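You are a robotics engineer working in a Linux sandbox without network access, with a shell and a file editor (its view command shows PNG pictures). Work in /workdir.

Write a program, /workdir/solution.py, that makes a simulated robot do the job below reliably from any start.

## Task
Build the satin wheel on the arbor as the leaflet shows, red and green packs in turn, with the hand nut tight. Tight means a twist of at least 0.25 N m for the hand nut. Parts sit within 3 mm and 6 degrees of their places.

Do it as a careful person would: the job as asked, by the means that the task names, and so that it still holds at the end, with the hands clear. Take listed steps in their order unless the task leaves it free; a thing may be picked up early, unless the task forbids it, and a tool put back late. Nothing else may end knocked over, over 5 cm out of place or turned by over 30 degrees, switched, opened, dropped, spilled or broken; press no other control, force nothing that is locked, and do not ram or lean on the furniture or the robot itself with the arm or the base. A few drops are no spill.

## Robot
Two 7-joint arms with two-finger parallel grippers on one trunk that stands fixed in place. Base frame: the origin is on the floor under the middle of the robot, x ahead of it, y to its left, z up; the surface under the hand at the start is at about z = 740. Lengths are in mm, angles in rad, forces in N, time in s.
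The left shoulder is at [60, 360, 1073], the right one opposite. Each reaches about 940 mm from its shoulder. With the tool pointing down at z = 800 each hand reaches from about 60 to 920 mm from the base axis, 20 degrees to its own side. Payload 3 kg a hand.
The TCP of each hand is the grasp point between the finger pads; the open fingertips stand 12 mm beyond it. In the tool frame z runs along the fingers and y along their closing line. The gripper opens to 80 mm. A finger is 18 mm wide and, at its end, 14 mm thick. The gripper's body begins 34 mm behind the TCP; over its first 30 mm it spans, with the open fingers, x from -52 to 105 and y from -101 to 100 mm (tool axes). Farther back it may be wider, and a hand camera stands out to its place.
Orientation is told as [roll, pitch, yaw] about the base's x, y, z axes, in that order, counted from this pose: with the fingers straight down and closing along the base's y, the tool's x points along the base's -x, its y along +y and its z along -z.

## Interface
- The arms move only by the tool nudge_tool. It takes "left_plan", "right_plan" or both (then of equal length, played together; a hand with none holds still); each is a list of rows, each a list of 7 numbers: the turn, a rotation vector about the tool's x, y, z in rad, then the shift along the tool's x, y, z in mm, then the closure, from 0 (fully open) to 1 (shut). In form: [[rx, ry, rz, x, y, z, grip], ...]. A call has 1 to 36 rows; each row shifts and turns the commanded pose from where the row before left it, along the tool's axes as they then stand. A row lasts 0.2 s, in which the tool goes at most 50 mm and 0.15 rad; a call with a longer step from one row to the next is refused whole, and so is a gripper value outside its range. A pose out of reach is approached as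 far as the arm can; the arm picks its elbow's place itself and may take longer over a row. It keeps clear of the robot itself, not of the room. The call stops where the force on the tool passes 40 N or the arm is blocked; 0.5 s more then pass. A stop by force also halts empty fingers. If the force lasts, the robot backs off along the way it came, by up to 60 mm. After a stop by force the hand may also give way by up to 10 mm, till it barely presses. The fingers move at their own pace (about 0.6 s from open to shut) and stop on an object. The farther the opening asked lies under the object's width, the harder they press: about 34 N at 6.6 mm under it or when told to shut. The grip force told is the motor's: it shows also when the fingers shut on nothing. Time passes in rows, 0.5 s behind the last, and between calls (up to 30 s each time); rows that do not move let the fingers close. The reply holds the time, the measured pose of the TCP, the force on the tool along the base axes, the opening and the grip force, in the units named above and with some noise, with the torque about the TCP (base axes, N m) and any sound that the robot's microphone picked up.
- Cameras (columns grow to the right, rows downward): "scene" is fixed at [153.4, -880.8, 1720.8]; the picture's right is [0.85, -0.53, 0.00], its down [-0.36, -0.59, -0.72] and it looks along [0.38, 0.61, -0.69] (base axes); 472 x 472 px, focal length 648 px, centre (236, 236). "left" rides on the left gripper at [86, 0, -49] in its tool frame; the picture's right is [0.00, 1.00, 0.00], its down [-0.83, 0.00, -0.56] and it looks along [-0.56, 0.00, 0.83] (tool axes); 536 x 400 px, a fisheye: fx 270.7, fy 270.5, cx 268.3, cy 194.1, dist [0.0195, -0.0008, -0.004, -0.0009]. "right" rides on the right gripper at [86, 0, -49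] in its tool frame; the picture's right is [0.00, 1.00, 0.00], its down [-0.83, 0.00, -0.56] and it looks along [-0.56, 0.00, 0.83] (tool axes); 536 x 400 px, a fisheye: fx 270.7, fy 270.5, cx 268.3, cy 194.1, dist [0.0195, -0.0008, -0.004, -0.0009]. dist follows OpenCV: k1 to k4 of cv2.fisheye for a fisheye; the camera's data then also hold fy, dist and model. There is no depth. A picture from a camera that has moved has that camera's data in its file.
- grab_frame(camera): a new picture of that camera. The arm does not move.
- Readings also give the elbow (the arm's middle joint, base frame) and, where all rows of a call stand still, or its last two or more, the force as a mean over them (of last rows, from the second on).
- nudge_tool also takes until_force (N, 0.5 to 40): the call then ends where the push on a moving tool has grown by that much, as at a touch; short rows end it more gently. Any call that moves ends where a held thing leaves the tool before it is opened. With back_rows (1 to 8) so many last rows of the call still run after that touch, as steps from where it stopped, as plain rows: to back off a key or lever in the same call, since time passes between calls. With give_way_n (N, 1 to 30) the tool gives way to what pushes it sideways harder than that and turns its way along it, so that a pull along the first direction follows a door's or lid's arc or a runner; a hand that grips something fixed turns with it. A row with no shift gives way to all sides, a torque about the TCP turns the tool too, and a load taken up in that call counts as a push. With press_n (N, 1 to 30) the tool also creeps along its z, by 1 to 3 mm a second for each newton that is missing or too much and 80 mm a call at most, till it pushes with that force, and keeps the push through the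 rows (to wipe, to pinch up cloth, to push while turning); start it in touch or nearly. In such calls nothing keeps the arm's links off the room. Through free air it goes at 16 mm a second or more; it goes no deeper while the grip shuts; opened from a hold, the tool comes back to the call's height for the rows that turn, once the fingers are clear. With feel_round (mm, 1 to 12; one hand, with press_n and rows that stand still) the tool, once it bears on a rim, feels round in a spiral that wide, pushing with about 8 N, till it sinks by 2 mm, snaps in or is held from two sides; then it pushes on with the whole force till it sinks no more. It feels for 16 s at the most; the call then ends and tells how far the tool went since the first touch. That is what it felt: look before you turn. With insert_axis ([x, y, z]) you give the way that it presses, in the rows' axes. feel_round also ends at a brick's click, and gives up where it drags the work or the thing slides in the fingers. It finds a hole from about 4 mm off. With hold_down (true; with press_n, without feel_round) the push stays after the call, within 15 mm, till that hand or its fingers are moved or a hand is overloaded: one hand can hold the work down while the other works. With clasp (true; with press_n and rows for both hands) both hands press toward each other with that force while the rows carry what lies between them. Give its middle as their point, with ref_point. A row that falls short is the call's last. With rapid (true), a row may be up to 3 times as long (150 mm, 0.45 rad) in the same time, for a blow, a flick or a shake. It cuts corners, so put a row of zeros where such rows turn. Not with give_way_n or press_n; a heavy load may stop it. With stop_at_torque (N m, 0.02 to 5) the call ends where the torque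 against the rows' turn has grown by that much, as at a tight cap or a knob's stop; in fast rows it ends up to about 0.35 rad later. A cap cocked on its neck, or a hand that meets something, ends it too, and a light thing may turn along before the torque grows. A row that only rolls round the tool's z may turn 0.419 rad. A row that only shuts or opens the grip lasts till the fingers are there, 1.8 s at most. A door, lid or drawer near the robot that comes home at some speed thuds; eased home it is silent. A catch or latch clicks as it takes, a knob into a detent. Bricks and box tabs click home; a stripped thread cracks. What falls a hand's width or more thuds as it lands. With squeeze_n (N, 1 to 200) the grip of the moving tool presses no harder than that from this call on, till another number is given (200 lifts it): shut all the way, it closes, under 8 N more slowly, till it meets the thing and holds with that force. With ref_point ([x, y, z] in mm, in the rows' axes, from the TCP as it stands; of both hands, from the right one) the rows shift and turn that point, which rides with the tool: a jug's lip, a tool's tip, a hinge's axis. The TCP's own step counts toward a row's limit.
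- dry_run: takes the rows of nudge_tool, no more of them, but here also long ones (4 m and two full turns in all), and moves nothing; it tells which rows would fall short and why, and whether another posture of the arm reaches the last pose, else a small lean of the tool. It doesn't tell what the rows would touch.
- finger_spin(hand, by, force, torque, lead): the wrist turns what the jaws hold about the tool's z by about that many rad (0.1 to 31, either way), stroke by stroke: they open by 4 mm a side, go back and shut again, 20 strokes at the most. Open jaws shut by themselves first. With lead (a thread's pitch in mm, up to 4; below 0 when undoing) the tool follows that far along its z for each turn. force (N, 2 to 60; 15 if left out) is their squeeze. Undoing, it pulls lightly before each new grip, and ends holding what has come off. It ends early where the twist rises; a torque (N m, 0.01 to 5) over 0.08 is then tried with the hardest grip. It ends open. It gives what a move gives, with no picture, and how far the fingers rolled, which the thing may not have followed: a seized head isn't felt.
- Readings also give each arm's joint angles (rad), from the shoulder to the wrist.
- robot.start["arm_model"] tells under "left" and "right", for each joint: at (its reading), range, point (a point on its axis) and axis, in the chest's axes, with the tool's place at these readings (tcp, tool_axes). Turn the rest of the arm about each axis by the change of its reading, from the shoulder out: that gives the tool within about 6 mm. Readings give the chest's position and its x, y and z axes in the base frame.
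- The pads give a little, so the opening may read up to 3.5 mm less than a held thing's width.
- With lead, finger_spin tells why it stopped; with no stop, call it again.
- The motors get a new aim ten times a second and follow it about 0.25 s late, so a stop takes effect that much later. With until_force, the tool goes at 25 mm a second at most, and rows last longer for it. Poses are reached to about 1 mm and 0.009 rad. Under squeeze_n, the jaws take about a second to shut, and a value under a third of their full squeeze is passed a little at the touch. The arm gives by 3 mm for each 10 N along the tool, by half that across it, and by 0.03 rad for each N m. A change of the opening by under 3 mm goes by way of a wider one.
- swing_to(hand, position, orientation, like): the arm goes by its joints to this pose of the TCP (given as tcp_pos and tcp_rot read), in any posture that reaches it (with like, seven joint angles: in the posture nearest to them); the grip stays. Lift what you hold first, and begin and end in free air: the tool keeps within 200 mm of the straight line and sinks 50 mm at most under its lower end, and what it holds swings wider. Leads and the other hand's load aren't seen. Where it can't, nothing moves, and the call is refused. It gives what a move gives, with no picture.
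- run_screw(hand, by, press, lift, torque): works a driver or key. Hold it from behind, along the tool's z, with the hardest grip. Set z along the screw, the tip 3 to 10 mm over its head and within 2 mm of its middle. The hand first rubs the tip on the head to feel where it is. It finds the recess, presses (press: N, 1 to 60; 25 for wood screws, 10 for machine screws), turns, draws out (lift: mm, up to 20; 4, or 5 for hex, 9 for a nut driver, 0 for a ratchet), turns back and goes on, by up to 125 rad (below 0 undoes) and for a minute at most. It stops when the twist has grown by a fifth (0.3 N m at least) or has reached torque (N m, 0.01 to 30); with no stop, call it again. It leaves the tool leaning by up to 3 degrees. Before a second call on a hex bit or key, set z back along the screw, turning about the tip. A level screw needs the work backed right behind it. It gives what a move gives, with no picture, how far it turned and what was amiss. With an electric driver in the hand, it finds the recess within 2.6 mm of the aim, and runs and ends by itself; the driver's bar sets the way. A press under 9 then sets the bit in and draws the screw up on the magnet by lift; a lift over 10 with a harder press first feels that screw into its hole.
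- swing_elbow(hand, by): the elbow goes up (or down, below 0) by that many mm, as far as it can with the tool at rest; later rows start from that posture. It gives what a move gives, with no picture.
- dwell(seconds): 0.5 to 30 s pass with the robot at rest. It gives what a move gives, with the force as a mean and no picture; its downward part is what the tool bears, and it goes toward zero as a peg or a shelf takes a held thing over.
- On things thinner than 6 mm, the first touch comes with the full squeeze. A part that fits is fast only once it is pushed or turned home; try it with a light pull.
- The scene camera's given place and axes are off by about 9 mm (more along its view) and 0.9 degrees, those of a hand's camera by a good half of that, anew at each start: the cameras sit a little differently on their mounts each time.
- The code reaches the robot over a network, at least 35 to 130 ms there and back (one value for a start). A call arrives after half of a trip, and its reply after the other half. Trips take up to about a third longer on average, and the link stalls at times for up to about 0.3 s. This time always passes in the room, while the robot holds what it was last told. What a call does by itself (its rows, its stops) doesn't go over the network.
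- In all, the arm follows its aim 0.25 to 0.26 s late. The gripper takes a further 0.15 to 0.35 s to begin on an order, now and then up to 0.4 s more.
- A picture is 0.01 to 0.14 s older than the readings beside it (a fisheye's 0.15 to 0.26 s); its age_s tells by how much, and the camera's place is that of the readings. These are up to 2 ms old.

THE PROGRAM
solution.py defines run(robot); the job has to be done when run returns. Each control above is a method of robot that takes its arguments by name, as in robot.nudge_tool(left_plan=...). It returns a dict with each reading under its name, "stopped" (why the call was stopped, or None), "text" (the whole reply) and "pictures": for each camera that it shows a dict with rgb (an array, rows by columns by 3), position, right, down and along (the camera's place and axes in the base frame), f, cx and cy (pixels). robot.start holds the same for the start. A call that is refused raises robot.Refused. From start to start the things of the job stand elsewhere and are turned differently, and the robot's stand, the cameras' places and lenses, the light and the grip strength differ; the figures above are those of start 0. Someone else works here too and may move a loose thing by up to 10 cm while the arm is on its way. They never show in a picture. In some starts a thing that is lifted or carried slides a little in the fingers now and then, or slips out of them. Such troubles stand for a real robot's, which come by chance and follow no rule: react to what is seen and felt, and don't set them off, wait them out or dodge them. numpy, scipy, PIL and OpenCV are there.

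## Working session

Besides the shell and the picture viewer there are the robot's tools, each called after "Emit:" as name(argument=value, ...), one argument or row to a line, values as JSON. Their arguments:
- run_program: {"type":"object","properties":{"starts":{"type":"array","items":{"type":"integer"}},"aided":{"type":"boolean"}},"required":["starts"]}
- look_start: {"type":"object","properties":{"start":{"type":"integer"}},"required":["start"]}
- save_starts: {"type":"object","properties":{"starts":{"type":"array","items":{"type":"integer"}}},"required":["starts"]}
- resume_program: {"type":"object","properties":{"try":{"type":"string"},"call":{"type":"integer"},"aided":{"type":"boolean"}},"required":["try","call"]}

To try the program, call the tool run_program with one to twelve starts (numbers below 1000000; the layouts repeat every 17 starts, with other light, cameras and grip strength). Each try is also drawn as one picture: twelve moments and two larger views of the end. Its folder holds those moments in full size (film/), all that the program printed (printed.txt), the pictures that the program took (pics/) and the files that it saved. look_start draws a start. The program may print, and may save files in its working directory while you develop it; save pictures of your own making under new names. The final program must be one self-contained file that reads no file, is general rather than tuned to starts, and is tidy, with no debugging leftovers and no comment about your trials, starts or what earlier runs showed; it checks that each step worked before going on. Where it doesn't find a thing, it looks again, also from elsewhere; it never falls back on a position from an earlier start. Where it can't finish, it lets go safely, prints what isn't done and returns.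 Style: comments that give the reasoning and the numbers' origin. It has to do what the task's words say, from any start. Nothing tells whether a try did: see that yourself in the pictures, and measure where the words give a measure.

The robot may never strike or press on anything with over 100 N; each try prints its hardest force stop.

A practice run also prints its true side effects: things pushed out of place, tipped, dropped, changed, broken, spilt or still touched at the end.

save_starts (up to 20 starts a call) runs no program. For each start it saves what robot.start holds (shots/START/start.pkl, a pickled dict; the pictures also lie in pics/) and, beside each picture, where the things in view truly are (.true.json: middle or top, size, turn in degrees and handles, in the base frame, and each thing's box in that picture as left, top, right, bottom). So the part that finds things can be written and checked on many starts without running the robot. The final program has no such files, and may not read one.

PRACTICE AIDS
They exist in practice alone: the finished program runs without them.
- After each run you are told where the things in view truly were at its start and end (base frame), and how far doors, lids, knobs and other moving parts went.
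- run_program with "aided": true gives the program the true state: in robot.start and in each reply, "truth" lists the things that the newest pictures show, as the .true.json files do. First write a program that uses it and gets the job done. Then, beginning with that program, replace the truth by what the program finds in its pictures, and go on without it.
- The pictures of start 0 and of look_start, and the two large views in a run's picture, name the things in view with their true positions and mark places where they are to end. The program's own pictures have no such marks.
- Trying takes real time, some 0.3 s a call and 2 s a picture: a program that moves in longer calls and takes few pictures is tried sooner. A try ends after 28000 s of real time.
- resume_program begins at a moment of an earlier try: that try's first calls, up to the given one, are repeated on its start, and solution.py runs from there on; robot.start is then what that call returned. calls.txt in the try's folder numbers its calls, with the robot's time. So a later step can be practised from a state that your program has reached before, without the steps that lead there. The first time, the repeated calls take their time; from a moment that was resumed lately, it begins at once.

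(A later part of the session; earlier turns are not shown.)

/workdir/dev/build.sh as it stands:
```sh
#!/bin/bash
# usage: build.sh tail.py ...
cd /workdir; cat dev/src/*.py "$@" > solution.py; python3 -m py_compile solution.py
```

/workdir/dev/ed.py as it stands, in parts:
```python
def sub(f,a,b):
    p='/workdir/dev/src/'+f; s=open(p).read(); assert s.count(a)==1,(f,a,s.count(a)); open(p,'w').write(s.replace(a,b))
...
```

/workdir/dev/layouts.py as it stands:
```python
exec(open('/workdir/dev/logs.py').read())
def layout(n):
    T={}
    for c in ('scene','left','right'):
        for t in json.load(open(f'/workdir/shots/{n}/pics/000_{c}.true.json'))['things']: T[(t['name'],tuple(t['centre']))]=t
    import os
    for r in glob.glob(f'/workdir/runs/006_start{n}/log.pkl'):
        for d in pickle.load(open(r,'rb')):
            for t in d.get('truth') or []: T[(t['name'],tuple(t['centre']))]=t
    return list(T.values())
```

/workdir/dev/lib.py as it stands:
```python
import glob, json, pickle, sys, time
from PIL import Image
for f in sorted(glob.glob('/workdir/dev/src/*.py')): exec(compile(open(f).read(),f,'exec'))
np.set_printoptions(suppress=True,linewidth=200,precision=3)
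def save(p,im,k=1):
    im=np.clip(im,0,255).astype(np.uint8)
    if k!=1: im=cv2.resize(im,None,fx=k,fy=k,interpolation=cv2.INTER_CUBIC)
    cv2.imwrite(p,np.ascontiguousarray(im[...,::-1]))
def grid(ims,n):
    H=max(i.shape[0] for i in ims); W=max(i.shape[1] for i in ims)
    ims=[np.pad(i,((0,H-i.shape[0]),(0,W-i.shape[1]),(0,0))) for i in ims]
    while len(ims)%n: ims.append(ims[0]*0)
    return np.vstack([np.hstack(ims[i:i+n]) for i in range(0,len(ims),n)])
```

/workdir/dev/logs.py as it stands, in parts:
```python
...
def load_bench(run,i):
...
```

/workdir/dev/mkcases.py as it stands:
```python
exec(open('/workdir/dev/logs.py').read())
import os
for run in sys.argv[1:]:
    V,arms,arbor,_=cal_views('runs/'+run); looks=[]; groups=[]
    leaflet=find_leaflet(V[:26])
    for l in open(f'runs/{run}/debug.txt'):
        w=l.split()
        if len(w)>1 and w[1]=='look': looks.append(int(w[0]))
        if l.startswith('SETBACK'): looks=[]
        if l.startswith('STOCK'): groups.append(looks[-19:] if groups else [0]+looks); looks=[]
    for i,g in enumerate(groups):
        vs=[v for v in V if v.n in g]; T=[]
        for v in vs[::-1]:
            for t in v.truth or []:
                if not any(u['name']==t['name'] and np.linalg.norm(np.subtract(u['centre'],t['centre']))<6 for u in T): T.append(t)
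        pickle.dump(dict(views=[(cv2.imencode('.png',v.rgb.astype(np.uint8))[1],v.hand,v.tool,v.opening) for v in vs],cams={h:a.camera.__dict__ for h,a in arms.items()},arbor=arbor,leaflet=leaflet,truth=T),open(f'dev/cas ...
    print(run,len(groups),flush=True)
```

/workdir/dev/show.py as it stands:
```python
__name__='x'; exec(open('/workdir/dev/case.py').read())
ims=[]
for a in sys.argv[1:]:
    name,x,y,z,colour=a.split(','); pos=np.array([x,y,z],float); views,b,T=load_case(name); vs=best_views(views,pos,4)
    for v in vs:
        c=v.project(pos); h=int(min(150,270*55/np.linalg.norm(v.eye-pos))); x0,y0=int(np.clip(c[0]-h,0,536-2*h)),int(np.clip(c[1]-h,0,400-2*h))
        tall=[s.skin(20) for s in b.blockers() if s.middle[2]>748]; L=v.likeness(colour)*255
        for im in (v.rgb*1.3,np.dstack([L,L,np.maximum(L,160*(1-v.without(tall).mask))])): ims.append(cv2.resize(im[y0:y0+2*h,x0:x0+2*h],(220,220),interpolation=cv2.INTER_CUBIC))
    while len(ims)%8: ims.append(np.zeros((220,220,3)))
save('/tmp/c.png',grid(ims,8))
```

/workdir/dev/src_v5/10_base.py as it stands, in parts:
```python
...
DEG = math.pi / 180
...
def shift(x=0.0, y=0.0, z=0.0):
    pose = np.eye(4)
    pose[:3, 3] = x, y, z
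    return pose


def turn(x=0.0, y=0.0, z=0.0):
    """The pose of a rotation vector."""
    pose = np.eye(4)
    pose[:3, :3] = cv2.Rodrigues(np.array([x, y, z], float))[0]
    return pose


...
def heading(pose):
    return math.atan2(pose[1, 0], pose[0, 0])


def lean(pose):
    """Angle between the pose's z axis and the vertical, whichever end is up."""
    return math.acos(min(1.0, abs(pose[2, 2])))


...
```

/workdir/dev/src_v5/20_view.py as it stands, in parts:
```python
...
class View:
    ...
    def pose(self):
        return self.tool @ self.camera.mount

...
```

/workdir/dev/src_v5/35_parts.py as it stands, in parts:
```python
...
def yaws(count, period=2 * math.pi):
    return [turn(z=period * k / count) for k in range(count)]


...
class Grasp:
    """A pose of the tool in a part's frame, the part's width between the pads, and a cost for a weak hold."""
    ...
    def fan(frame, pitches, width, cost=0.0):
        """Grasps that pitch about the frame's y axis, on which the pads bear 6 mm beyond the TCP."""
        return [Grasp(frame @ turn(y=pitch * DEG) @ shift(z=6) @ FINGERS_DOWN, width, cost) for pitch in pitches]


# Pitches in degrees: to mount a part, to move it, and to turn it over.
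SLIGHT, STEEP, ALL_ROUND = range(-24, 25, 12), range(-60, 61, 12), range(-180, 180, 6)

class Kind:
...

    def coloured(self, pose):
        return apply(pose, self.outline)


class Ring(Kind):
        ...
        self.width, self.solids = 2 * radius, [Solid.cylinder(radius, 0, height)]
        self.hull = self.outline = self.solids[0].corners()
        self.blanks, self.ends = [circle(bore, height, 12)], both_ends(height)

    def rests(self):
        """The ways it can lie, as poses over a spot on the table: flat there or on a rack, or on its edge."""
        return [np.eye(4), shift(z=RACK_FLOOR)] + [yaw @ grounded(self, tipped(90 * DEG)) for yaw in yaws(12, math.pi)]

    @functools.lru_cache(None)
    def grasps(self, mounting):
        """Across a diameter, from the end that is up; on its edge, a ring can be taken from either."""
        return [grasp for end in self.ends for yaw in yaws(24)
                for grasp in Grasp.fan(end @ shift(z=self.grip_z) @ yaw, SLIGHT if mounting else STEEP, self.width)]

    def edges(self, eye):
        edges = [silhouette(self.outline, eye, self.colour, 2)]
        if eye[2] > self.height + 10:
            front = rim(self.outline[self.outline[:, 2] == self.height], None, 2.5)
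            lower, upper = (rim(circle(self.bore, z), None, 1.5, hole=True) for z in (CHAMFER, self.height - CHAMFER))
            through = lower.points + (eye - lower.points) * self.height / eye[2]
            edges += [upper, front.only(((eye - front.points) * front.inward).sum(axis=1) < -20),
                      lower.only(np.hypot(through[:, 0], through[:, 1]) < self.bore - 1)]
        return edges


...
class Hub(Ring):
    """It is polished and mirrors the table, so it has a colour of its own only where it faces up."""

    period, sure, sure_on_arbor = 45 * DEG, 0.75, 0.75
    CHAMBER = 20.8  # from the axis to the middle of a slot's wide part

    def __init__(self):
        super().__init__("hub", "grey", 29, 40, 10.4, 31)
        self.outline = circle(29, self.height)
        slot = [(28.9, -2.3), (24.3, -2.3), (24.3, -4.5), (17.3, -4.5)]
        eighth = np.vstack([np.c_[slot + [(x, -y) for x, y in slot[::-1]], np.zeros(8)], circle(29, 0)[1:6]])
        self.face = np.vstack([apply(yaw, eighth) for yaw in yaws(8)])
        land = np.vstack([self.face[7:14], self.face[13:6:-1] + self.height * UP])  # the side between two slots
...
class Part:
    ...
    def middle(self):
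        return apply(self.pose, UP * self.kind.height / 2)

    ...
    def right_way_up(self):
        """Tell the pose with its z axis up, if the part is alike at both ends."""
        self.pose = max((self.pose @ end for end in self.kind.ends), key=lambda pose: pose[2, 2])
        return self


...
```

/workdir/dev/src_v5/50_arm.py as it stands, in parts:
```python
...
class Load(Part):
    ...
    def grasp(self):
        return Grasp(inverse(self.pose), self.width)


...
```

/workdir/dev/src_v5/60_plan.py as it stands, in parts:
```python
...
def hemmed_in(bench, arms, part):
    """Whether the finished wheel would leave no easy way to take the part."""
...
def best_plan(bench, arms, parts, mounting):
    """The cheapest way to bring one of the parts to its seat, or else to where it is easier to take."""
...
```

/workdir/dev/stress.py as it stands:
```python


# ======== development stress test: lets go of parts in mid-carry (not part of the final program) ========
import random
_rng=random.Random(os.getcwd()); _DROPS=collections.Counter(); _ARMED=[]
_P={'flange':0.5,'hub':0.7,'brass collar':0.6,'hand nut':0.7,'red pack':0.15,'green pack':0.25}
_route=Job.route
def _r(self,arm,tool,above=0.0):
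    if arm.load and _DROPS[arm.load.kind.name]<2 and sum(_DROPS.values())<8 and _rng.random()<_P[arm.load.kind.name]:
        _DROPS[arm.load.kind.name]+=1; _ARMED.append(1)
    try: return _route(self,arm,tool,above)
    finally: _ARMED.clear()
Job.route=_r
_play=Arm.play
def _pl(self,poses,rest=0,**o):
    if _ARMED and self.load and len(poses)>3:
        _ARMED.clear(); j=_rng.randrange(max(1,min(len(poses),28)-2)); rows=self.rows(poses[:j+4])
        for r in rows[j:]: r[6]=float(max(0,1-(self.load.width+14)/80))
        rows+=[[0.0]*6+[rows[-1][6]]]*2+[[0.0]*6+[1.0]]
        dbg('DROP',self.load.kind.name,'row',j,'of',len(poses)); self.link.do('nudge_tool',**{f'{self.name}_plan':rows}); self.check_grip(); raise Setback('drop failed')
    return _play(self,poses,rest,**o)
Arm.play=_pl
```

```bash
cd /workdir; for s in 41 44 48 50 52 49; do echo == $s; grep -E "PLAN hub|SETBACK|DROP|fit (look_at|check_load) hub" runs/022_start$s/debug.txt | sed "s/\[.\(_r\|<mod\|run\|route\|trav\|_tk\|adv\|carr\|build\).*//" | cut -c1-170; done
```

```text
== 41
PLAN hub [755. 209. 760.] left mount [670.  80. 795.] slot None w 58 74 tilt 0 0
   fit look_at hub 0.96 moved [ 0.4  0.1 -0.  -0.  -0.  -0.1] [755.2 209.2 760. ] yaw 13.1 lean 0.0 ERR [ 0.2  0.2 -0. ] dyaw 0.1 tilt 0
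DROP hub row 3 of 8
SETBACK the hub is not in the fingers 
SETBACK there is no way to take the hub 
SETBACK no hub is seen 
SETBACK there is no way to take the hub 
SETBACK there is no way to take the hub 
SETBACK there is no way to take the hub 
== 44
PLAN hub [484. -11. 760.] right mount [670.  30. 795.] slot None w 58 74 tilt 0 0
   fit look_at hub 0.24 moved [ 1.5 -1.5 -0.  -0.  -0.   0.4] [485.3 -12.6 760. ] yaw -16.3 lean 0.0 ERR [ 74.3 -56.6  -0. ] dyaw -4.3 tilt 0
SETBACK the hub is not where it should be 
PLAN hub [411.  44. 760.] right mount [670.  30. 795.] slot None w 58 74 tilt 0 0
   fit look_at hub 0.93 moved [ 0.2  0.3 -0.   0.  -0.   0. ] [411.4  44.3 760. ] yaw -12.1 lean 0.0 ERR [0.4 0.3 0. ] dyaw -0.1 tilt 0
DROP hub row 6 of 10
SETBACK the hub is not in the fingers 
PLAN hub [593.  15. 767.] left mount [670.  30. 795.] slot None w 58 74 tilt 17 0
   fit look_at hub 0.96 moved [ 0.2 -0.1 -0.  -0.  -0.2  0.1] [592.9  14.9 767.4] yaw -4.9 lean 17.3 ERR [-0.1 -0.1 -0.6] dyaw 0.1 tilt 17
DROP hub row 4 of 7
SETBACK the hub is not in the fingers 
SETBACK no hub is seen 
SETBACK no hub is seen 
SETBACK no hub is seen 
== 48
PLAN hub [496. 198. 760.] left mount [720.  30. 795.] slot None w 58 74 tilt 0 0
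   fit look_at hub 0.97 moved [ 0.3  0.4  0.   0.  -0.  -0.1] [496.2 198.5 760. ] yaw 18.9 lean 0.0 ERR [0.2 0.5 0. ] dyaw -0.1 tilt 0
DROP hub row 1 of 11
SETBACK the hub is not in the fingers 
PLAN hub [534. 168. 760.] left mount [720.  30. 795.] slot None w 58 74 tilt 0 0
   fit look_at hub 0.97 moved [-0.   0.3  0.  -0.  -0.  -0. ] [534.2 168.  760. ] yaw -22.2 lean 0.0 ERR [ 0.2 -0.  -0. ] dyaw -0.2 tilt 0
DROP hub row 5 of 10
SETBACK the hub is not in the fingers 
PLAN hub [562. 110. 760.] left mount [720.  30. 795.] slot None w 58 74 tilt 0 0
   fit look_at hub 0.97 moved [ 0.4  0.7  0.   0.  -0.   0. ] [562.3 110.8 760. ] yaw -5.7 lean 0.0 ERR [ 0.3  0.8 -0. ] dyaw 0.3 tilt 180
DROP hub row 1 of 9
SETBACK the hub is not in the fingers 
PLAN hub [622. 112. 768.] left mount [720.  30. 795.] slot None w 58 74 tilt 19 0
   fit look_at hub 0.97 moved [ 0.6  0.2 -0.2 -0.1 -0.2 -0.1] [622.3 112.3 768.3] yaw -6.9 lean 19.0 ERR [0.3 0.3 0.3] dyaw 0.1 tilt 161
DROP hub row 6 of 11
SETBACK the hub is not in the fingers 
SETBACK no hub is seen 
SETBACK no hub is seen 
SETBACK no hub is seen 
== 50
PLAN hub [684. 167. 760.] left mount [670.  30. 795.] slot None w 58 74 tilt 0 0
   fit look_at hub 0.96 moved [ 0.4 -0.1 -0.  -0.  -0.  -0.3] [684.5 167.1 760. ] yaw 5.7 lean 0.0 ERR [ 0.5  0.1 -0. ] dyaw -0.3 tilt 0
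DROP hub row 1 of 8
SETBACK the hub is not in the fingers 
PLAN hub [670. 138. 760.] left mount [670.  30. 795.] slot None w 58 74 tilt 0 0
   fit look_at hub 0.96 moved [ 0.5 -0.2  0.  -0.  -0.  -0.1] [670.1 138.  760. ] yaw 3.0 lean 0.0 ERR [0.1 0.  0. ] dyaw 0.0 tilt 0
DROP hub row 4 of 7
SETBACK the hub is not in the fingers 
PLAN hub [723. 489. 760.] left mount [670.  30. 795.] slot None w 58 74 tilt 0 0
   fit look_at hub 0.97 moved [ 0.3 -0.2 -0.  -0.  -0.  -0.1] [723.8 488.5 760. ] yaw -11.0 lean 0.0 ERR [-0.2 -0.5  0. ] dyaw 0.0 tilt 180
SETBACK the hub is not in the fingers ['grip', 'go', '_pl', 'play', 'check_grip']
PLAN hub [720. 484. 760.] left mount [670.  30. 795.] slot None w 58 74 tilt 0 0
   fit look_at hub 0.96 moved [ 0.2 -0.1 -0.  -0.   0.   0.1] [720.3 484.  760. ] yaw -10.5 lean 0.0 ERR [ 0.3 -0.  -0. ] dyaw 0.5 tilt 180
DROP hub row 15 of 18
SETBACK the hub is not in the fingers 
PLAN hub [708. 149. 760.] left mount [670.  30. 795.] slot None w 58 74 tilt 0 0
   fit look_at hub 0.95 moved [ 0.2 -0.1 -0.  -0.   0.  -0.2] [707.9 148.7 760. ] yaw 8.7 lean 0.0 ERR [-0.1 -0.3 -0. ] dyaw -0.3 tilt 0
DROP hub row 2 of 7
SETBACK the hub is not in the fingers 
PLAN hub [697. 247. 769.] left restage [ 450. -180.  740.] slot None w 58 74 tilt 31 60
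   fit look_at hub 0.97 moved [-0.4 -0.2  0.5 -0.1 -0.6  0.6] [696.8 246.6 769.1] yaw 150.9 lean 89.9 ERR [-0.2 -0.4  0.1] dyaw -0.1 tilt 90
   fit check_load hub 0.99 moved [-0.   0.9 -1.5  1.4 -0.   0. ] [ 451.4 -177.   795.3] yaw -29.8 lean 8.6 ERR [-0.6 -1.   0.3] dyaw 0.2 tilt 8
   fit look_at hub 0.44 moved [ 0.5  0.1  0.   0.   0.  -0. ] [ 450.5 -180.1  760. ] yaw -30.0 lean 0.0 ERR [-4.5 -8.1  0. ] dyaw -0.0 tilt 0
SETBACK the hub is not where it should be 
PLAN hub [ 455. -172.  760.] right mount [670.  30. 795.] slot None w 58 74 tilt 0 0
   fit look_at hub 0.98 moved [ 0.1  0.3  0.  -0.  -0.   0.1] [ 455.2 -172.1  760. ] yaw 15.1 lean 0.0 ERR [ 0.2 -0.1  0. ] dyaw 0.1 tilt 0
   fit check_load hub 0.57 moved [-0.3  0.   0.3  0.   0.6  0. ] [670.6  31.7 906.1] yaw 45.4 lean 0.9 ERR [0.6 0.7 4.1] dyaw 0.4 tilt 0
   fit check_load hub 0.56 moved [ 2.4 -1.1 -1.6 -0.8  1.2 -0.9] [673.2  33.2 904.2] yaw 44.4 lean 1.6 ERR [3.2 2.2 2.2] dyaw -0.6 tilt 0
   fit check_load hub 0.74 moved [-1.2  0.1 -1.6  0.3  4.4 -0. ] [669.   30.1 904.5] yaw 45.4 lean 13.2 ERR [-1.  -0.9  2.5] dyaw 0.4 tilt 0
   fit check_load hub 0.63 moved [ 0.4  0.2 -4.5  0.2  3.4  0.2] [673.9  35.2 901.5] yaw 45.5 lean 4.9 ERR [ 3.9  4.2 -0.5] dyaw 0.5 tilt 0
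   fit check_load hub 0.71 moved [ 2.8 -0.1 -1.9 -0.  -0.6 -0.2] [668.7  29.6 904.4] yaw 45.2 lean 16.8 ERR [-1.3 -1.4  2.4] dyaw 0.2 tilt 0
   fit check_load hub 0.55 moved [-3.   0.1 -1.6 -0.   7.6  0.1] [674.2  35.4 904.3] yaw 45.4 lean 9.4 ERR [4.2 4.4 2.3] dyaw 0.4 tilt 0
   fit check_load hub 0.98 moved [-0.4  0.   1.1  0.   0.   0. ] [670.4  31.5 901.9] yaw 45.4 lean 0.3 ERR [ 0.4  0.5 -0.1] dyaw 0.4 tilt 0
== 52
PLAN hub [806. 157. 760.] left mount [770.  30. 795.] slot None w 58 74 tilt 0 0
   fit look_at hub 0.95 moved [ 0.   0.4  0.   0.  -0.   0. ] [806.4 157.5 760. ] yaw -20.8 lean 0.0 ERR [ 0.4  0.5 -0. ] dyaw 0.2 tilt 0
DROP hub row 3 of 8
SETBACK the hub is not in the fingers 
PLAN hub [796. 207. 769.] left restage [450. 150. 740.] slot None w 58 74 tilt 30 60
   fit look_at hub 0.97 moved [-0.1 -0.1 -0.5  0.4 -0.1 -0. ] [796.4 206.6 768.8] yaw -178.8 lean 89.8 ERR [-0.6 -0.4 -0.2] dyaw 0.2 tilt 90
SETBACK the hub is not in the fingers 
PLAN hub [428. 139. 760.] left mount [770.  30. 795.] slot None w 58 74 tilt 0 0
   fit look_at hub 0.96 moved [-0.1  0.2 -0.  -0.  -0.   0. ] [427.8 139.5 760. ] yaw 4.7 lean 0.0 ERR [-0.2  0.5 -0. ] dyaw -0.3 tilt 0
   fit check_load hub 0.98 moved [ 0.3  0.3  0.2 -0.1  0.  -0. ] [770.5  31.  909. ] yaw 45.2 lean 0.2 ERR [-0.5  0.   0. ] dyaw 0.2 tilt 0
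== 49
PLAN hub [746. 305. 760.] left mount [670.  30. 795.] slot None w 58 74 tilt 0 0
   fit look_at hub 0.97 moved [ 0.2 -0.  -0.  -0.   0.  -0. ] [746.  304.8 760. ] yaw -2.3 lean 0.0 ERR [-0.  -0.2 -0. ] dyaw -0.3 tilt 0
DROP hub row 5 of 13
SETBACK the hub is not in the fingers 
PLAN hub [702. 155. 760.] left mount [670.  30. 795.] slot None w 58 74 tilt 0 0
   fit look_at hub 0.95 moved [ 0.3 -0.3  0.  -0.   0.   0. ] [702.1 154.8 760. ] yaw -4.7 lean 0.0 ERR [ 0.1 -0.2  0. ] dyaw 0.3 tilt 0
DROP hub row 4 of 8
SETBACK the hub is not in the fingers 
PLAN hub [711. 130. 760.] left mount [670.  30. 795.] slot None w 58 74 tilt 0 0
   fit look_at hub 0.96 moved [ 0.4 -0.3 -0.  -0.   0.  -0. ] [711.8 130.  760. ] yaw 9.4 lean 0.0 ERR [-0.2  0.   0. ] dyaw 0.4 tilt 180
DROP hub row 1 of 7
SETBACK the hub is not in the fingers 
PLAN hub [714. 260. 760.] left mount [670.  30. 795.] slot None w 58 74 tilt 0 0
   fit look_at hub 0.97 moved [ 0.4  0.4  0.  -0.   0.  -0.1] [714.7 260.7 760. ] yaw -7.4 lean 0.0 ERR [-0.3 -0.3 -0. ] dyaw 0.6 tilt 0
DROP hub row 10 of 13
SETBACK the hub is not in the fingers 
PLAN hub [716. 162. 760.] left mount [670.  30. 795.] slot None w 58 74 tilt 0 0
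   fit look_at hub 0.95 moved [ 0.3  0.4  0.  -0.   0.  -0. ] [715.9 162.5 760. ] yaw -9.9 lean 0.0 ERR [-0.1  0.5 -0. ] dyaw 0.1 tilt 180
   fit check_load hub 0.98 moved [ 0.3  0.   0.  -0.   0.1  0. ] [669.4  28.5 906.8] yaw -89.6 lean 0.1 ERR [ 0.4 -0.5 -0.2] dyaw 0.4 tilt 180
```

```bash
cd /workdir; cat > /tmp/e8.py <<'EOF'
exec(open('/workdir/dev/ed.py').read())
sub('35_parts.py','range(-60, 61, 12)','range(-96, 97, 12)')
sub('35_parts.py','    period, sure, sure_on_arbor = 45 * DEG, 0.75, 0.75\n','    period, sure, sure_on_arbor, stages = 45 * DEG, 0.75, 0.75, 2\n')
EOF
python3 /tmp/e8.py; cat > dev/t48.py <<'EOF'
exec(open('/workdir/dev/logs.py').read())
b,arms,why,todo=load_bench(sys.argv[1],int(sys.argv[2])); print(why,b.arbor[:3,3].round())
for p in [p for p in b.loose if sys.argv[3] in p.kind.name]:
  for _ in range(4):
    t0=time.time(); pl=best_plan(b,arms,[p],True) or best_plan(b,arms,[p],False)
    print(p.kind.name,p.middle.round(),round(p.tip/DEG),'hemmed',hemmed_in(b,arms,p),pl and (pl.mounting,pl.arm.name,pl.grasp.width,round(lean(p.pose@pl.grasp.pose)/DEG),round(lean(pl.place.pose@pl.grasp.pose)/DEG)),round(time.time()-t0,1))
    if not pl or pl.mounting: break
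    p.pose=pl.place.pose; p.right_way_up()
EOF
export OMP_NUM_THREADS=1; python3 dev/t48.py 022_start41 1 hub;  python3 dev/t48.py 021_start45 4 green | tail -6
python3 - <<'EOF'
s=open('/workdir/dev/stress.py').read()
s=s.replace("_P={'flange':0.5,'hub':0.7,'brass collar':0.6,'hand nut':0.7,'red pack':0.15,'green pack':0.25}","_P={'flange':0.7,'hub':0.0,'brass collar':0.6,'hand nut':0.6,'red pack':0.2,'green pack':0.3}")
s=s.replace("if arm.load and _DROPS","if arm.load and self.bench.hub and _DROPS").replace("sum(_DROPS.values())<8","sum(_DROPS.values())<10")
s=s.replace("j=_rng.randrange(max(1,min(len(poses),28)-2))","n=min(len(poses),28); j=_rng.randrange(n//3,max(n//3+1,n-1))")
open('/workdir/dev/stress.py','w').write(s)
EOF
dev/build.sh dev/harness.py dev/stress.py
```

```text
there is no way to take the hub [670.  80. 740.]
hub [836. 267. 768.] 90 hemmed False None 0.4
there is no way to take the green pack [670. -70. 740.]
Traceback (most recent call last):
  File "/workdir/dev/t48.py", line 5, in <module>
    t0=time.time(); pl=best_plan(b,arms,[p],True) or best_plan(b,arms,[p],False)
                       ~~~~~~~~~^^^^^^^^^^^^^^^^^
  File "/workdir/dev/src/60_plan.py", line 207, in best_plan
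    places = seats(bench, kind) if mounting else set_downs(bench, arms, parts[0])
             ~~~~~^^^^^^^^^^^^^
  File "/workdir/dev/src/60_plan.py", line 75, in seats
    places.append(Place(bench.slot(k), bench.obstacles(turned=k - free), abs(angle), free, angle))
                        ~~~~~~~~~~^^^
  File "/workdir/dev/src/60_plan.py", line 23, in slot
    return self.hub.pose @ turn(z=k * Hub.period) @ shift(PACK_RADIUS)
           ^^^^^^^^^^^^^
AttributeError: 'NoneType' object has no attribute 'pose'
```

```bash
cd /workdir; export OMP_NUM_THREADS=1; python3 dev/t47.py 022_start41 1 | cut -c1-150; python3 - <<'EOF'
exec(open('/workdir/dev/logs.py').read())
b,arms,why,todo=load_bench('022_start41',1); print(b.leaflet[:3,3],heading(b.leaflet)/DEG)
EOF
python3 dev/mkcases.py 022_start41; python3 dev/show.py 022_start41_1,835,267,769,grey 022_start41_2,835,267,769,grey
```

```text
there is no way to take the hub [670.  80. 740.]
hub [836. 267. 768.] [[-0.95, 0.32, 0.02], [-0.02, 0.0, -1.0], [-0.32, -0.95, 0.0]]
   -1.4 left 58 34 1.7 z 30 [166. 187.  28.] [29. 29. 20.] 2.0
   -1.4 left 58 34 2.1 z 30 [166. 187.  28.] [29. 29. 20.] 2.0
   -1.5 left 58 34 1.7 z 30 [166. 187.  28.] [29. 29. 20.] 2.0
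   -1.8 left 58 20 1.0 z 0 [249.   7. 131.] [  3.  210.  150.5] 6.2
   -2.0 left 58 34 1.7 z 30 [166. 187.  28.] [29. 29. 20.] 2.0
   -2.0 left 58 34 1.7 z 30 [166. 187.  28.] [29. 29. 20.] 2.0
   -2.0 left 58 34 2.1 z 30 [166. 187.  28.] [29. 29. 20.] 2.0
   -2.4 left 58 20 1.4 z 0 [249.   7. 131.] [  3.  210.  150.5] 6.2
   -2.4 left 58 38 1.9 z 30 [166. 187.  28.] [29. 29. 20.] 2.0
   -2.4 left 58 35 2.0 z 0 [249.   7. 131.] [  3.  210.  150.5] 3.5
   -2.4 left 58 38 2.1 z 30 [166. 187.  28.] [29. 29. 20.] 2.0
   -2.7 left 58 26 1.3 z 0 [249.   7. 131.] [  3.  210.  150.5] 4.7
[846.  92. 740.] -4.0
022_start41 6
```

View /tmp/c.png

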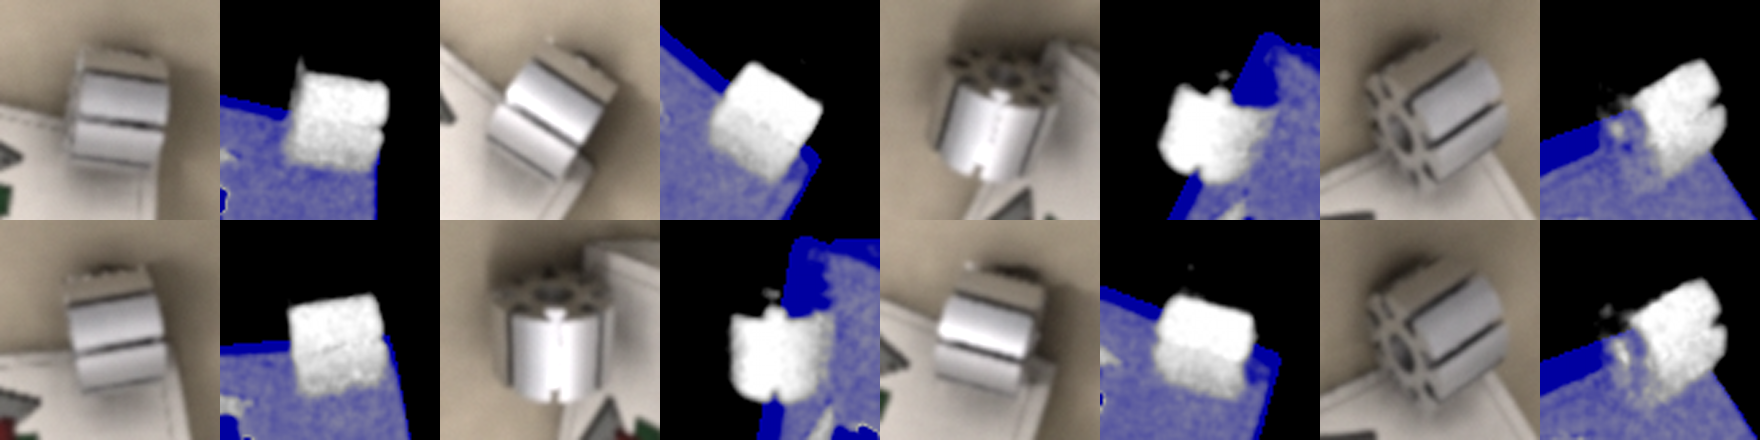

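```bash
cd /workdir; cat > /tmp/e9.py <<'EOF'
exec(open('/workdir/dev/ed.py').read())
sub('35_parts.py','''    def coloured(self, pose):
        """The end that is up;''','''    @functools.lru_cache(None)
    def grasps(self, mounting):
        """Also by its ends, beside the bore: that frees it where it has rolled up against something."""
        frames = [shift(z=20) @ yaw @ turn(x=90 * DEG) @ shift(z=14) @ flip for yaw in yaws(24) for flip in yaws(2)]
        by_ends = [] if mounting else [grasp for frame in frames for grasp in Grasp.fan(frame, [0], self.height, 1)]
        return super().grasps(mounting) + by_ends

    def coloured(self, pose):
        """The end that is up;''')
EOF
python3 /tmp/e9.py; export OMP_NUM_THREADS=1; python3 dev/t48.py 022_start41 1 hub; python3 dev/t15.py 0 5 9 | cut -c1-200 | tail -5; dev/build.sh dev/harness.py dev/stress.py
```

```text
there is no way to take the hub [670.  80. 740.]
hub [836. 267. 768.] 90 hemmed False (False, 'left', 40, 19, 0) 0.5
hub [450.  60. 769.] 90 hemmed False (False, 'right', 58, 18, 72) 1.2
hub [450.  60. 760.] 0 hemmed False (True, 'left', 58, 0, 0) 0.5
Traceback (most recent call last):
  File "/workdir/dev/t15.py", line 31, in <module>
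    out.append(f"[{d}>{lean(tool_for(P.part.kind,P.place.pose,P.grasp.pose,False))/DEG:.0f} t{Part(P.part.kind,P.place.pose).right_way_up().tip/DEG:.0f} w{P.grasp.width:.0f}]"); b.loose.remove(P.part); b.loose.append(Part(P.part.kind,P.place.pose).right_way_up()); continue
                            ~~~~~~~~^^^^^^^^^^^^^^^^^^^^^^^^^^^^^^^^^^^^^^^^^^^^^
  File "/workdir/dev/src/60_plan.py", line 128, in tool_for
    tool = pose @ grasp.pose
                  ^^^^^^^^^^
AttributeError: 'numpy.ndarray' object has no attribute 'pose'
```

```bash
cd /workdir; sed -i 's/P.place.pose,P.grasp.pose,False/P.place.pose,P.grasp,False/' dev/t15.py; export OMP_NUM_THREADS=1; python3 dev/t15.py 0 5 9 | cut -c1-250 | tail -5
```

```text
0 5s H [reL12>12 t0 w60] flL0 huR0 reR0 reR0 reL0 reL24 grR0 grR0 grR24 [grR0>0 t0 w16] grL0 flL0 brL0 haR0
5 4s H [grR0>0 t0 w16] flR0 huL0 reL0 reL0 reR0 reL0 grL0 grR0 grL0 grR0 flL0 brL0 haR0
9 5s flL0 huL0 reR0 reL0 reL0^ [reL0>0 t0 w16] reR0 grL0 grR0 grR24^ [grL24>24 t0 w16] grL0 flR0 brR12 haR0
```

Emit:
run_program(
  starts=[53,54,55,56,59,60],
  aided=true,
)

```text
start 53: the program ran to its end; ended at 1363 s after 934 calls; force stops 1, the hardest at 56 N; side effects: none; picture: runs/023_start53/film.png
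truly, at the start (base frame, mm): wheel flange middle [834.0, 220.0, 745.0], turned 39.0 degrees; wheel flange middle [812.0, -181.0, 745.0], turned -34.0 degrees; slotted hub middle [627.0, 63.0, 760.0], turned -50.0 degrees; red fleece pack middle [545.0, 261.0, 760.0], turned 28.0 degrees; red fleece pack middle [778.0, 350.0, 760.0], turned -19.0 degrees; red fleece pack middle [623.0, 244.0, 760.0], turned 101.0 degrees; red fleece pack middle [750.0, 86.0, 760.0], turned 43.0 degrees; green fleece pack middle [596.0, -445.0, 760.0], turned 40.0 degrees; green fleece pack middle [908.0, -384.0, 760.0], turned -57.0 degrees; green fleece pack middle [877.0, -278.0, 760.0], turned 32.0 degrees; green fleece pack middle [677.0, -254.0, 768.0], turned 162.0 degrees; brass collar middle [534.0, -105.0, 746.0], turned 54.0 degrees; hand nut middle [816.0, -93.0, 753.0], turned -165.0 degrees; pack rack middle [685.0, 290.0, 748.0], turned -90.0 degrees; pack rack middle [702.0, -308.0, 748.0], turned -91.0 degrees
truly, at the end (base frame, mm): 
Setback: the red pack is not in the fingers.
Setback: the red pack is not in the fingers.
Setback: the red pack is not in the fingers.
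Setback: the green pack is not in the fingers.
Setback: the green pack is not in the fingers.
Setback: the hub's slots are not seen.
Setback: the green pack is not in the fingers.
Setback: the hub's slots are not seen.
Setback: the hub's slots are not seen.
harness quit ("the hub's slots are not seen",)
cpu 77 calls 934

start 54: the program ran to its end; ended at 1858 s after 1097 calls; force stops 0; side effects: none; picture: runs/023_start54/film.png
truly, at the start (base frame, mm): wheel flange middle [545.0, 45.0, 745.0], turned -66.0 degrees; wheel flange middle [628.0, 77.0, 745.0], turned -179.0 degrees; slotted hub middle [460.0, -176.0, 760.0], turned -89.0 degrees; red fleece pack middle [812.0, 294.0, 760.0], turned -50.0 degrees; red fleece pack middle [712.0, 93.0, 760.0], turned 71.0 degrees; red fleece pack middle [737.0, 273.0, 760.0], turned 29.0 degrees; red fleece pack middle [768.0, 169.0, 760.0], turned 122.0 degrees; green fleece pack middle [797.0, -147.0, 760.0], turned -102.0 degrees; green fleece pack middle [538.0, -333.0, 760.0], turned 42.0 degrees; green fleece pack middle [634.0, -516.0, 760.0], turned -145.0 degrees; green fleece pack middle [598.0, -254.0, 760.0], turned 6.0 degrees; brass collar middle [818.0, -278.0, 746.0], turned 150.0 degrees; hand nut middle [632.0, -190.0, 753.0], turned 161.0 degrees; pack rack middle [635.0, 240.0, 748.0], turned -90.0 degrees; pack rack middle [635.0, -380.0, 748.0], turned -90.0 degrees
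truly, at the end (base frame, mm): wheel flange middle [670.0, -70.0, 790.0], turned -69.0 degrees; wheel flange middle [670.0, -70.0, 840.0], turned 162.0 degrees; slotted hub middle [670.0, -70.0, 815.0], turned -89.0 degrees; red fleece pack middle [671.0, -118.0, 814.0], turned -89.0 degrees; red fleece pack middle [623.0, -71.0, 814.0], turned -179.0 degrees; red fleece pack middle [669.0, -22.0, 814.0], turned 91.0 degrees; red fleece pack middle [718.0, -69.0, 814.0], turned 1.0 degrees; green fleece pack middle [637.0, -104.0, 814.0], turned -134.0 degrees; green fleece pack middle [703.0, -36.0, 814.0], turned 46.0 degrees; green fleece pack middle [705.0, -103.0, 814.0], turned -44.0 degrees; green fleece pack middle [637.0, -36.0, 814.0], turned 135.0 degrees; brass collar middle [670.0, -70.0, 851.0], turned 156.0 degrees; hand nut middle [670.0, -70.0, 870.0], turned 43.0 degrees; pack rack middle [635.0, -380.0, 748.0], turned -90.0 degrees; pack rack middle [635.0, 240.0, 748.0], turned -90.0 degrees
Setback: the flange is not where it should be.
Setback: the red pack is not in the fingers.
Setback: the red pack is not in the fingers.
Setback: the green pack is not in the fingers.
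Setback: no green pack is seen.
Setback: the flange is not in the fingers.
Setback: the hand nut is not in the fingers.
Setback: the hand nut is not where it should be.
The wheel is built and the hand nut is tight.
cpu 113 calls 1097

start 55: the program ran to its end; ended at 1361 s after 801 calls; force stops 0; side effects: none; picture: runs/023_start55/film.png
truly, at the start (base frame, mm): wheel flange middle [613.0, -5.0, 745.0], turned 44.0 degrees; wheel flange middle [781.0, 173.0, 745.0], turned -110.0 degrees; slotted hub middle [482.0, 456.0, 760.0], turned 31.0 degrees; red fleece pack middle [505.0, 112.0, 760.0], turned -2.0 degrees; red fleece pack middle [869.0, 416.0, 760.0], turned 63.0 degrees; red fleece pack middle [748.0, 385.0, 760.0], turned -129.0 degrees; red fleece pack middle [470.0, 249.0, 760.0], turned 112.0 degrees; green fleece pack middle [595.0, -99.0, 768.0], turned 72.0 degrees; green fleece pack middle [762.0, -149.0, 760.0], turned -26.0 degrees; green fleece pack middle [488.0, 41.0, 760.0], turned -99.0 degrees; green fleece pack middle [459.0, -62.0, 760.0], turned 108.0 degrees; brass collar middle [446.0, -173.0, 746.0], turned -89.0 degrees; hand nut middle [675.0, 246.0, 753.0], turned -95.0 degrees; pack rack middle [635.0, 440.0, 748.0], turned -90.0 degrees; pack rack middle [635.0, -180.0, 748.0], turned -90.0 degrees
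truly, at the end (base frame, mm): wheel flange middle [670.0, 130.0, 790.0], turned 100.0 degrees; wheel flange middle [670.0, 130.0, 840.0], turned -151.0 degrees; slotted hub middle [670.0, 130.0, 815.0], turned -89.0 degrees; red fleece pack middle [671.0, 83.0, 814.0], turned -89.0 degrees; red fleece pack middle [669.0, 178.0, 814.0], turned 91.0 degrees; red fleece pack middle [718.0, 132.0, 814.0], turned 1.0 degrees; red fleece pack middle [622.0, 130.0, 814.0], turned -179.0 degrees; green fleece pack middle [705.0, 98.0, 814.0], turned -43.0 degrees; green fleece pack middle [635.0, 163.0, 814.0], turned 136.0 degrees; green fleece pack middle [703.0, 165.0, 814.0], turned 46.0 degrees; green fleece pack middle [637.0, 96.0, 814.0], turned -134.0 degrees; brass collar middle [670.0, 130.0, 851.0], turned -44.0 degrees; hand nut middle [670.0, 130.0, 870.0], turned -27.0 degrees; pack rack middle [635.0, 440.0, 748.0], turned -90.0 degrees
Setback: the hub is not in the fingers.
Setback: the green pack is not in the fingers.
Setback: the flange is not in the fingers.
Setback: the hand nut is not in the fingers.
Setback: the hand nut is not in the fingers.
The wheel is built and the hand nut is tight.
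cpu 70 calls 801

start 56: the program ran to its end; ended at 1413 s after 836 calls; force stops 0; side effects: none; picture: runs/023_start56/film.png
truly, at the start (base frame, mm): wheel flange middle [491.0, 142.0, 745.0], turned -97.0 degrees; wheel flange middle [488.0, -50.0, 745.0], turned -5.0 degrees; slotted hub middle [783.0, 121.0, 760.0], turned 127.0 degrees; red fleece pack middle [592.0, 494.0, 760.0], turned -90.0 degrees; red fleece pack middle [811.0, 412.0, 760.0], turned 54.0 degrees; red fleece pack middle [746.0, 220.0, 760.0], turned -31.0 degrees; red fleece pack middle [467.0, 172.0, 760.0], turned 24.0 degrees; green fleece pack middle [804.0, -241.0, 760.0], turned 78.0 degrees; green fleece pack middle [705.0, -100.0, 760.0], turned -16.0 degrees; green fleece pack middle [494.0, -253.0, 760.0], turned -71.0 degrees; green fleece pack middle [796.0, -328.0, 760.0], turned 49.0 degrees; brass collar middle [665.0, 183.0, 746.0], turned 50.0 degrees; hand nut middle [543.0, -154.0, 753.0], turned -107.0 degrees; pack rack middle [635.0, 340.0, 748.0], turned -90.0 degrees; pack rack middle [635.0, -280.0, 748.0], turned -90.0 degrees
truly, at the end (base frame, mm): wheel flange middle [670.0, 30.0, 790.0], turned -89.0 degrees; wheel flange middle [670.0, 30.0, 840.0], turned -7.0 degrees; slotted hub middle [670.0, 30.0, 815.0], turned 46.0 degrees; red fleece pack middle [671.0, -17.0, 814.0], turned -89.0 degrees; red fleece pack middle [622.0, 30.0, 814.0], turned -179.0 degrees; red fleece pack middle [718.0, 31.0, 814.0], turned 1.0 degrees; red fleece pack middle [669.0, 78.0, 814.0], turned 91.0 degrees; green fleece pack middle [635.0, 63.0, 814.0], turned 136.0 degrees; green fleece pack middle [704.0, -3.0, 814.0],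 turned -44.0 degrees; green fleece pack middle [637.0, -4.0, 814.0], turned -134.0 degrees; green fleece pack middle [703.0, 65.0, 814.0], turned 46.0 degrees; brass collar middle [670.0, 30.0, 851.0], turned 38.0 degrees; hand nut middle [670.0, 30.0, 870.0], turned -74.0 degrees; pack rack middle [635.0, 340.0, 748.0], turned -90.0 degrees; pack rack middle [635.0, -280.0, 748.0], turned -90.0 degrees
Setback: the red pack is not in the fingers.
Setback: the green pack is not in the fingers.
Setback: the green pack is not in the fingers.
Setback: the hand nut is not in the fingers.
Setback: the hand nut is not in the fingers.
The wheel is built and the hand nut is tight.
cpu 76 calls 836

start 59: the program ran to its end; ended at 1367 s after 798 calls; force stops 0; side effects: none; picture: runs/023_start59/film.png
truly, at the start (base frame, mm): wheel flange middle [793.0, -100.0, 745.0], turned -77.0 degrees; wheel flange middle [572.0, -205.0, 745.0], turned -157.0 degrees; slotted hub middle [819.0, 276.0, 760.0], turned 116.0 degrees; red fleece pack middle [553.0, 97.0, 760.0], turned 168.0 degrees; red fleece pack middle [790.0, 155.0, 760.0], turned -147.0 degrees; red fleece pack middle [542.0, 283.0, 767.0], turned 144.0 degrees; red fleece pack middle [695.0, 389.0, 760.0], turned 25.0 degrees; green fleece pack middle [759.0, -381.0, 760.0], turned -11.0 degrees; green fleece pack middle [757.0, -231.0, 760.0], turned 115.0 degrees; green fleece pack middle [668.0, -220.0, 760.0], turned 152.0 degrees; green fleece pack middle [728.0, -496.0, 760.0], turned -161.0 degrees; brass collar middle [456.0, 0.0, 746.0], turned 36.0 degrees; hand nut middle [568.0, -39.0, 753.0], turned -132.0 degrees; pack rack middle [568.0, 238.0, 748.0], turned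 -124.0 degrees; pack rack middle [635.0, -380.0, 748.0], turned -90.0 degrees; leaflet middle [960.0, -53.0, 873.0], turned -88.0 degrees
truly, at the end (base frame, mm): wheel flange middle [670.0, -70.0, 840.0], turned -65.0 degrees; wheel flange middle [670.0, -70.0, 790.0], turned -157.0 degrees; slotted hub middle [670.0, -70.0, 815.0], turned 1.0 degrees; red fleece pack middle [669.0, -22.0, 814.0], turned 91.0 degrees; red fleece pack middle [670.0, -118.0, 814.0], turned -89.0 degrees; red fleece pack middle [718.0, -69.0, 814.0], turned 1.0 degrees; red fleece pack middle [622.0, -71.0, 814.0], turned -179.0 degrees; green fleece pack middle [637.0, -104.0, 814.0], turned -134.0 degrees; green fleece pack middle [704.0, -104.0, 814.0], turned -44.0 degrees; green fleece pack middle [704.0, -36.0, 814.0], turned 46.0 degrees; green fleece pack middle [636.0, -37.0, 814.0], turned 135.0 degrees; brass collar middle [670.0, -70.0, 851.0], turned 90.0 degrees; hand nut middle [670.0, -70.0, 870.0], turned 92.0 degrees; pack rack middle [635.0, -380.0, 748.0], turned -90.0 degrees; pack rack middle [568.0, 238.0, 748.0], turned -124.0 degrees
Setback: the green pack is not in the fingers.
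Setback: the green pack is not in the fingers.
Setback: the brass collar is not in the fingers.
Setback: the brass collar is not in the fingers.
The wheel is built and the hand nut is tight.
cpu 64 calls 798

start 60: the program ran to its end; ended at 1112 s after 723 calls; force stops 0; side effects: none; picture: runs/023_start60/film.png
truly, at the start (base frame, mm): wheel flange middle [646.0, 134.0, 745.0], turned 4.0 degrees; wheel flange middle [503.0, -105.0, 745.0], turned 14.0 degrees; slotted hub middle [815.0, 242.0, 760.0], turned 85.0 degrees; red fleece pack middle [820.0, 152.0, 760.0], turned -56.0 degrees; red fleece pack middle [713.0, 471.0, 760.0], turned 154.0 degrees; red fleece pack middle [592.0, 31.0, 760.0], turned 112.0 degrees; red fleece pack middle [561.0, 182.0, 760.0], turned -15.0 degrees; green fleece pack middle [803.0, -487.0, 760.0], turned -118.0 degrees; green fleece pack middle [728.0, 105.0, 760.0], turned -79.0 degrees; green fleece pack middle [496.0, -221.0, 760.0], turned -35.0 degrees; green fleece pack middle [573.0, -399.0, 760.0], turned -99.0 degrees; brass collar middle [723.0, -143.0, 746.0], turned 152.0 degrees; hand nut middle [616.0, -130.0, 753.0], turned -78.0 degrees; pack rack middle [685.0, 290.0, 748.0], turned -90.0 degrees; pack rack middle [685.0, -330.0, 748.0], turned -90.0 degrees
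truly, at the end (base frame, mm): wheel flange middle [720.0, -20.0, 790.0], turned 18.0 degrees; wheel flange middle [683.0, -37.0, 839.0], turned 13.0 degrees; slotted hub middle [720.0, -20.0, 815.0], turned 90.0 degrees; red fleece pack middle [768.0, -20.0, 814.0], turned 0.0 degrees; red fleece pack middle [720.0, 28.0, 814.0], turned 90.0 degrees; red fleece pack middle [673.0, -21.0, 814.0], turned -180.0 degrees; red fleece pack middle [721.0, -68.0, 814.0], turned -90.0 degrees; green fleece pack middle [687.0, 13.0, 814.0], turned 135.0 degrees; green fleece pack middle [755.0, -54.0, 814.0], turned -45.0 degrees; green fleece pack middle [754.0, 14.0, 814.0], turned 45.0 degrees; green fleece pack middle [687.0, -54.0, 814.0], turned -135.0 degrees; brass collar middle [723.0, -143.0, 746.0], turned 152.0 degrees; hand nut middle [614.0, -132.0, 753.0], turned -80.0 degrees; leaflet middle [996.0, 67.0, 873.0], turned -82.0 degrees; pack rack middle [685.0, -330.0, 748.0], turned -90.0 degrees; pack rack middle [685.0, 290.0, 748.0], turned -90.0 degrees
Setback: the flange is not where it should be.
Setback: the green pack is not in the fingers.
Setback: the flange is not in the fingers.
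Setback: the hub's slots are not seen.
Setback: the hub's slots are not seen.
harness quit ("the hub's slots are not seen",)
cpu 57 calls 723
```

```bash
cd /workdir; export OMP_NUM_THREADS=1; for s in 53 54; do echo == $s; grep -nE "PLAN|TURN|SETBACK|DROP|stopped|force" runs/023_start$s/debug.txt | grep -v "until_force': [0-9]*} *$" | sed "s/\[.\(_r\|<mod\|run\|route\|trav\|_tk\|adv\|carr\|build\).*//" | cut -c1-150 | grep -E "PLAN|TURN|SETB|DROP|40 N|passed" | tail -22; done; python3 dev/mkcases.py $(ls runs | grep ^023) | tr '\n' ' '
```

```text
== 53
344:PLAN red pack [545. 261. 759.] left mount [720. -67. 795.] slot 6 w 16.0 32.0 tilt 0 0
351:DROP red pack row 7 of 17
354:SETBACK the red pack is not in the fingers 
415:PLAN red pack [623. 110. 760.] left mount [720. -67. 795.] slot 6 w 16.0 32.0 tilt 0 0
439:TURN -180.0
450:PLAN red pack [623. 243. 759.] left mount [672. -22. 795.] slot 0 w 16.0 26.0 tilt 24 24
474:PLAN green pack [ 596. -446.  760.] right mount [684.  12. 795.] slot 7 w 16.0 32.0 tilt 0 0
483:DROP green pack row 8 of 15
486:SETBACK the green pack is not in the fingers 
562:PLAN green pack [ 678. -254.  767.] right mount [684.  12. 795.] slot 7 w 16.0 32.0 tilt 0 0
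570:DROP green pack row 8 of 10
573:SETBACK the green pack is not in the fingers 
647:PLAN green pack [600.  80. 760.] left mount [688. -55. 795.] slot 1 w 16.0 32.0 tilt 0 0
672:PLAN green pack [ 650. -154.  760.] right mount [684.  12. 795.] slot 7 w 16.0 26.0 tilt 0 0
695:PLAN green pack [ 876. -279.  760.] right mount [752.  16. 795.] slot 5 w 16.0 32.0 tilt 12 12
715:PLAN green pack [ 907. -383.  760.] right restage [450.   0. 740.] slot None w 60.0 76.0 tilt 30 30
733:PLAN green pack [450.   1. 760.] right mount [756. -52. 795.] slot 3 w 16.0 32.0 tilt 0 0
768:SETBACK the hub's slots are not seen 
772:SETBACK the green pack is not in the fingers 
818:SETBACK the hub's slots are not seen 
865:SETBACK the hub's slots are not seen 
911:SETBACK the hub's slots are not seen 
== 54
479:PLAN red pack [448.  89. 760.] left mount [ 671. -118.  795.] slot 6 w 16.0 32.0 tilt 0 0
504:PLAN green pack [ 538. -333.  760.] right mount [702. -35. 795.] slot 1 w 16.0 32.0 tilt 0 0
529:PLAN green pack [450. -30. 759.] left mount [ 636. -104.  795.] slot 5 w 16.0 32.0 tilt 0 0
553:PLAN green pack [ 598. -255.  760.] right mount [635. -37. 795.] slot 3 w 16.0 32.0 tilt 0 0
579:PLAN green pack [ 635. -515.  760.] right restage [450.   0. 740.] slot None w 16.0 32.0 tilt 0 0
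596:PLAN green pack [450.  -1. 760.] right mount [ 704. -103.  795.] slot 7 w 16.0 32.0 tilt 0 0
604:DROP green pack row 7 of 12
607:SETBACK the green pack is not in the fingers 
665:SETBACK no green pack is seen 
724:PLAN green pack [614. -67. 853.] right mount [ 704. -103.  795.] slot 7 w 16.0 32.0 tilt 3 0
748:PLAN flange [628.  77. 745.] left mount [670. -70. 835.] slot None w 58 74 tilt 0 0
757:DROP flange row 3 of 9
760:SETBACK the flange is not in the fingers 
816:PLAN flange [649.  -5. 837.] right mount [670. -70. 835.] slot None w 58 74 tilt 3 0
837:PLAN brass collar [ 818. -278.  746.] right mount [670. -70. 845.] slot None w 32 48 tilt 0 0
856:PLAN hand nut [ 632. -189.  753.] right restage [450.   0. 740.] slot None w 42 58 tilt 6 6
874:PLAN hand nut [451.   0. 753.] right mount [670. -70. 857.] slot None w 42 58 tilt 0 0
882:DROP hand nut row 5 of 9
885:SETBACK the hand nut is not in the fingers 
963:PLAN hand nut [422. -45. 753.] left restage [439.  -6. 762.] slot None w 42 58 tilt 48 50
983:SETBACK the hand nut is not where it should be 
1059:PLAN hand nut [436.   3. 759.] right mount [670. -70. 857.] slot None w 42 58 tilt 50 0
023_start53 6 023_start54 9 023_start55 6 023_start56 6 023_start59 5 023_start60 3 
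```

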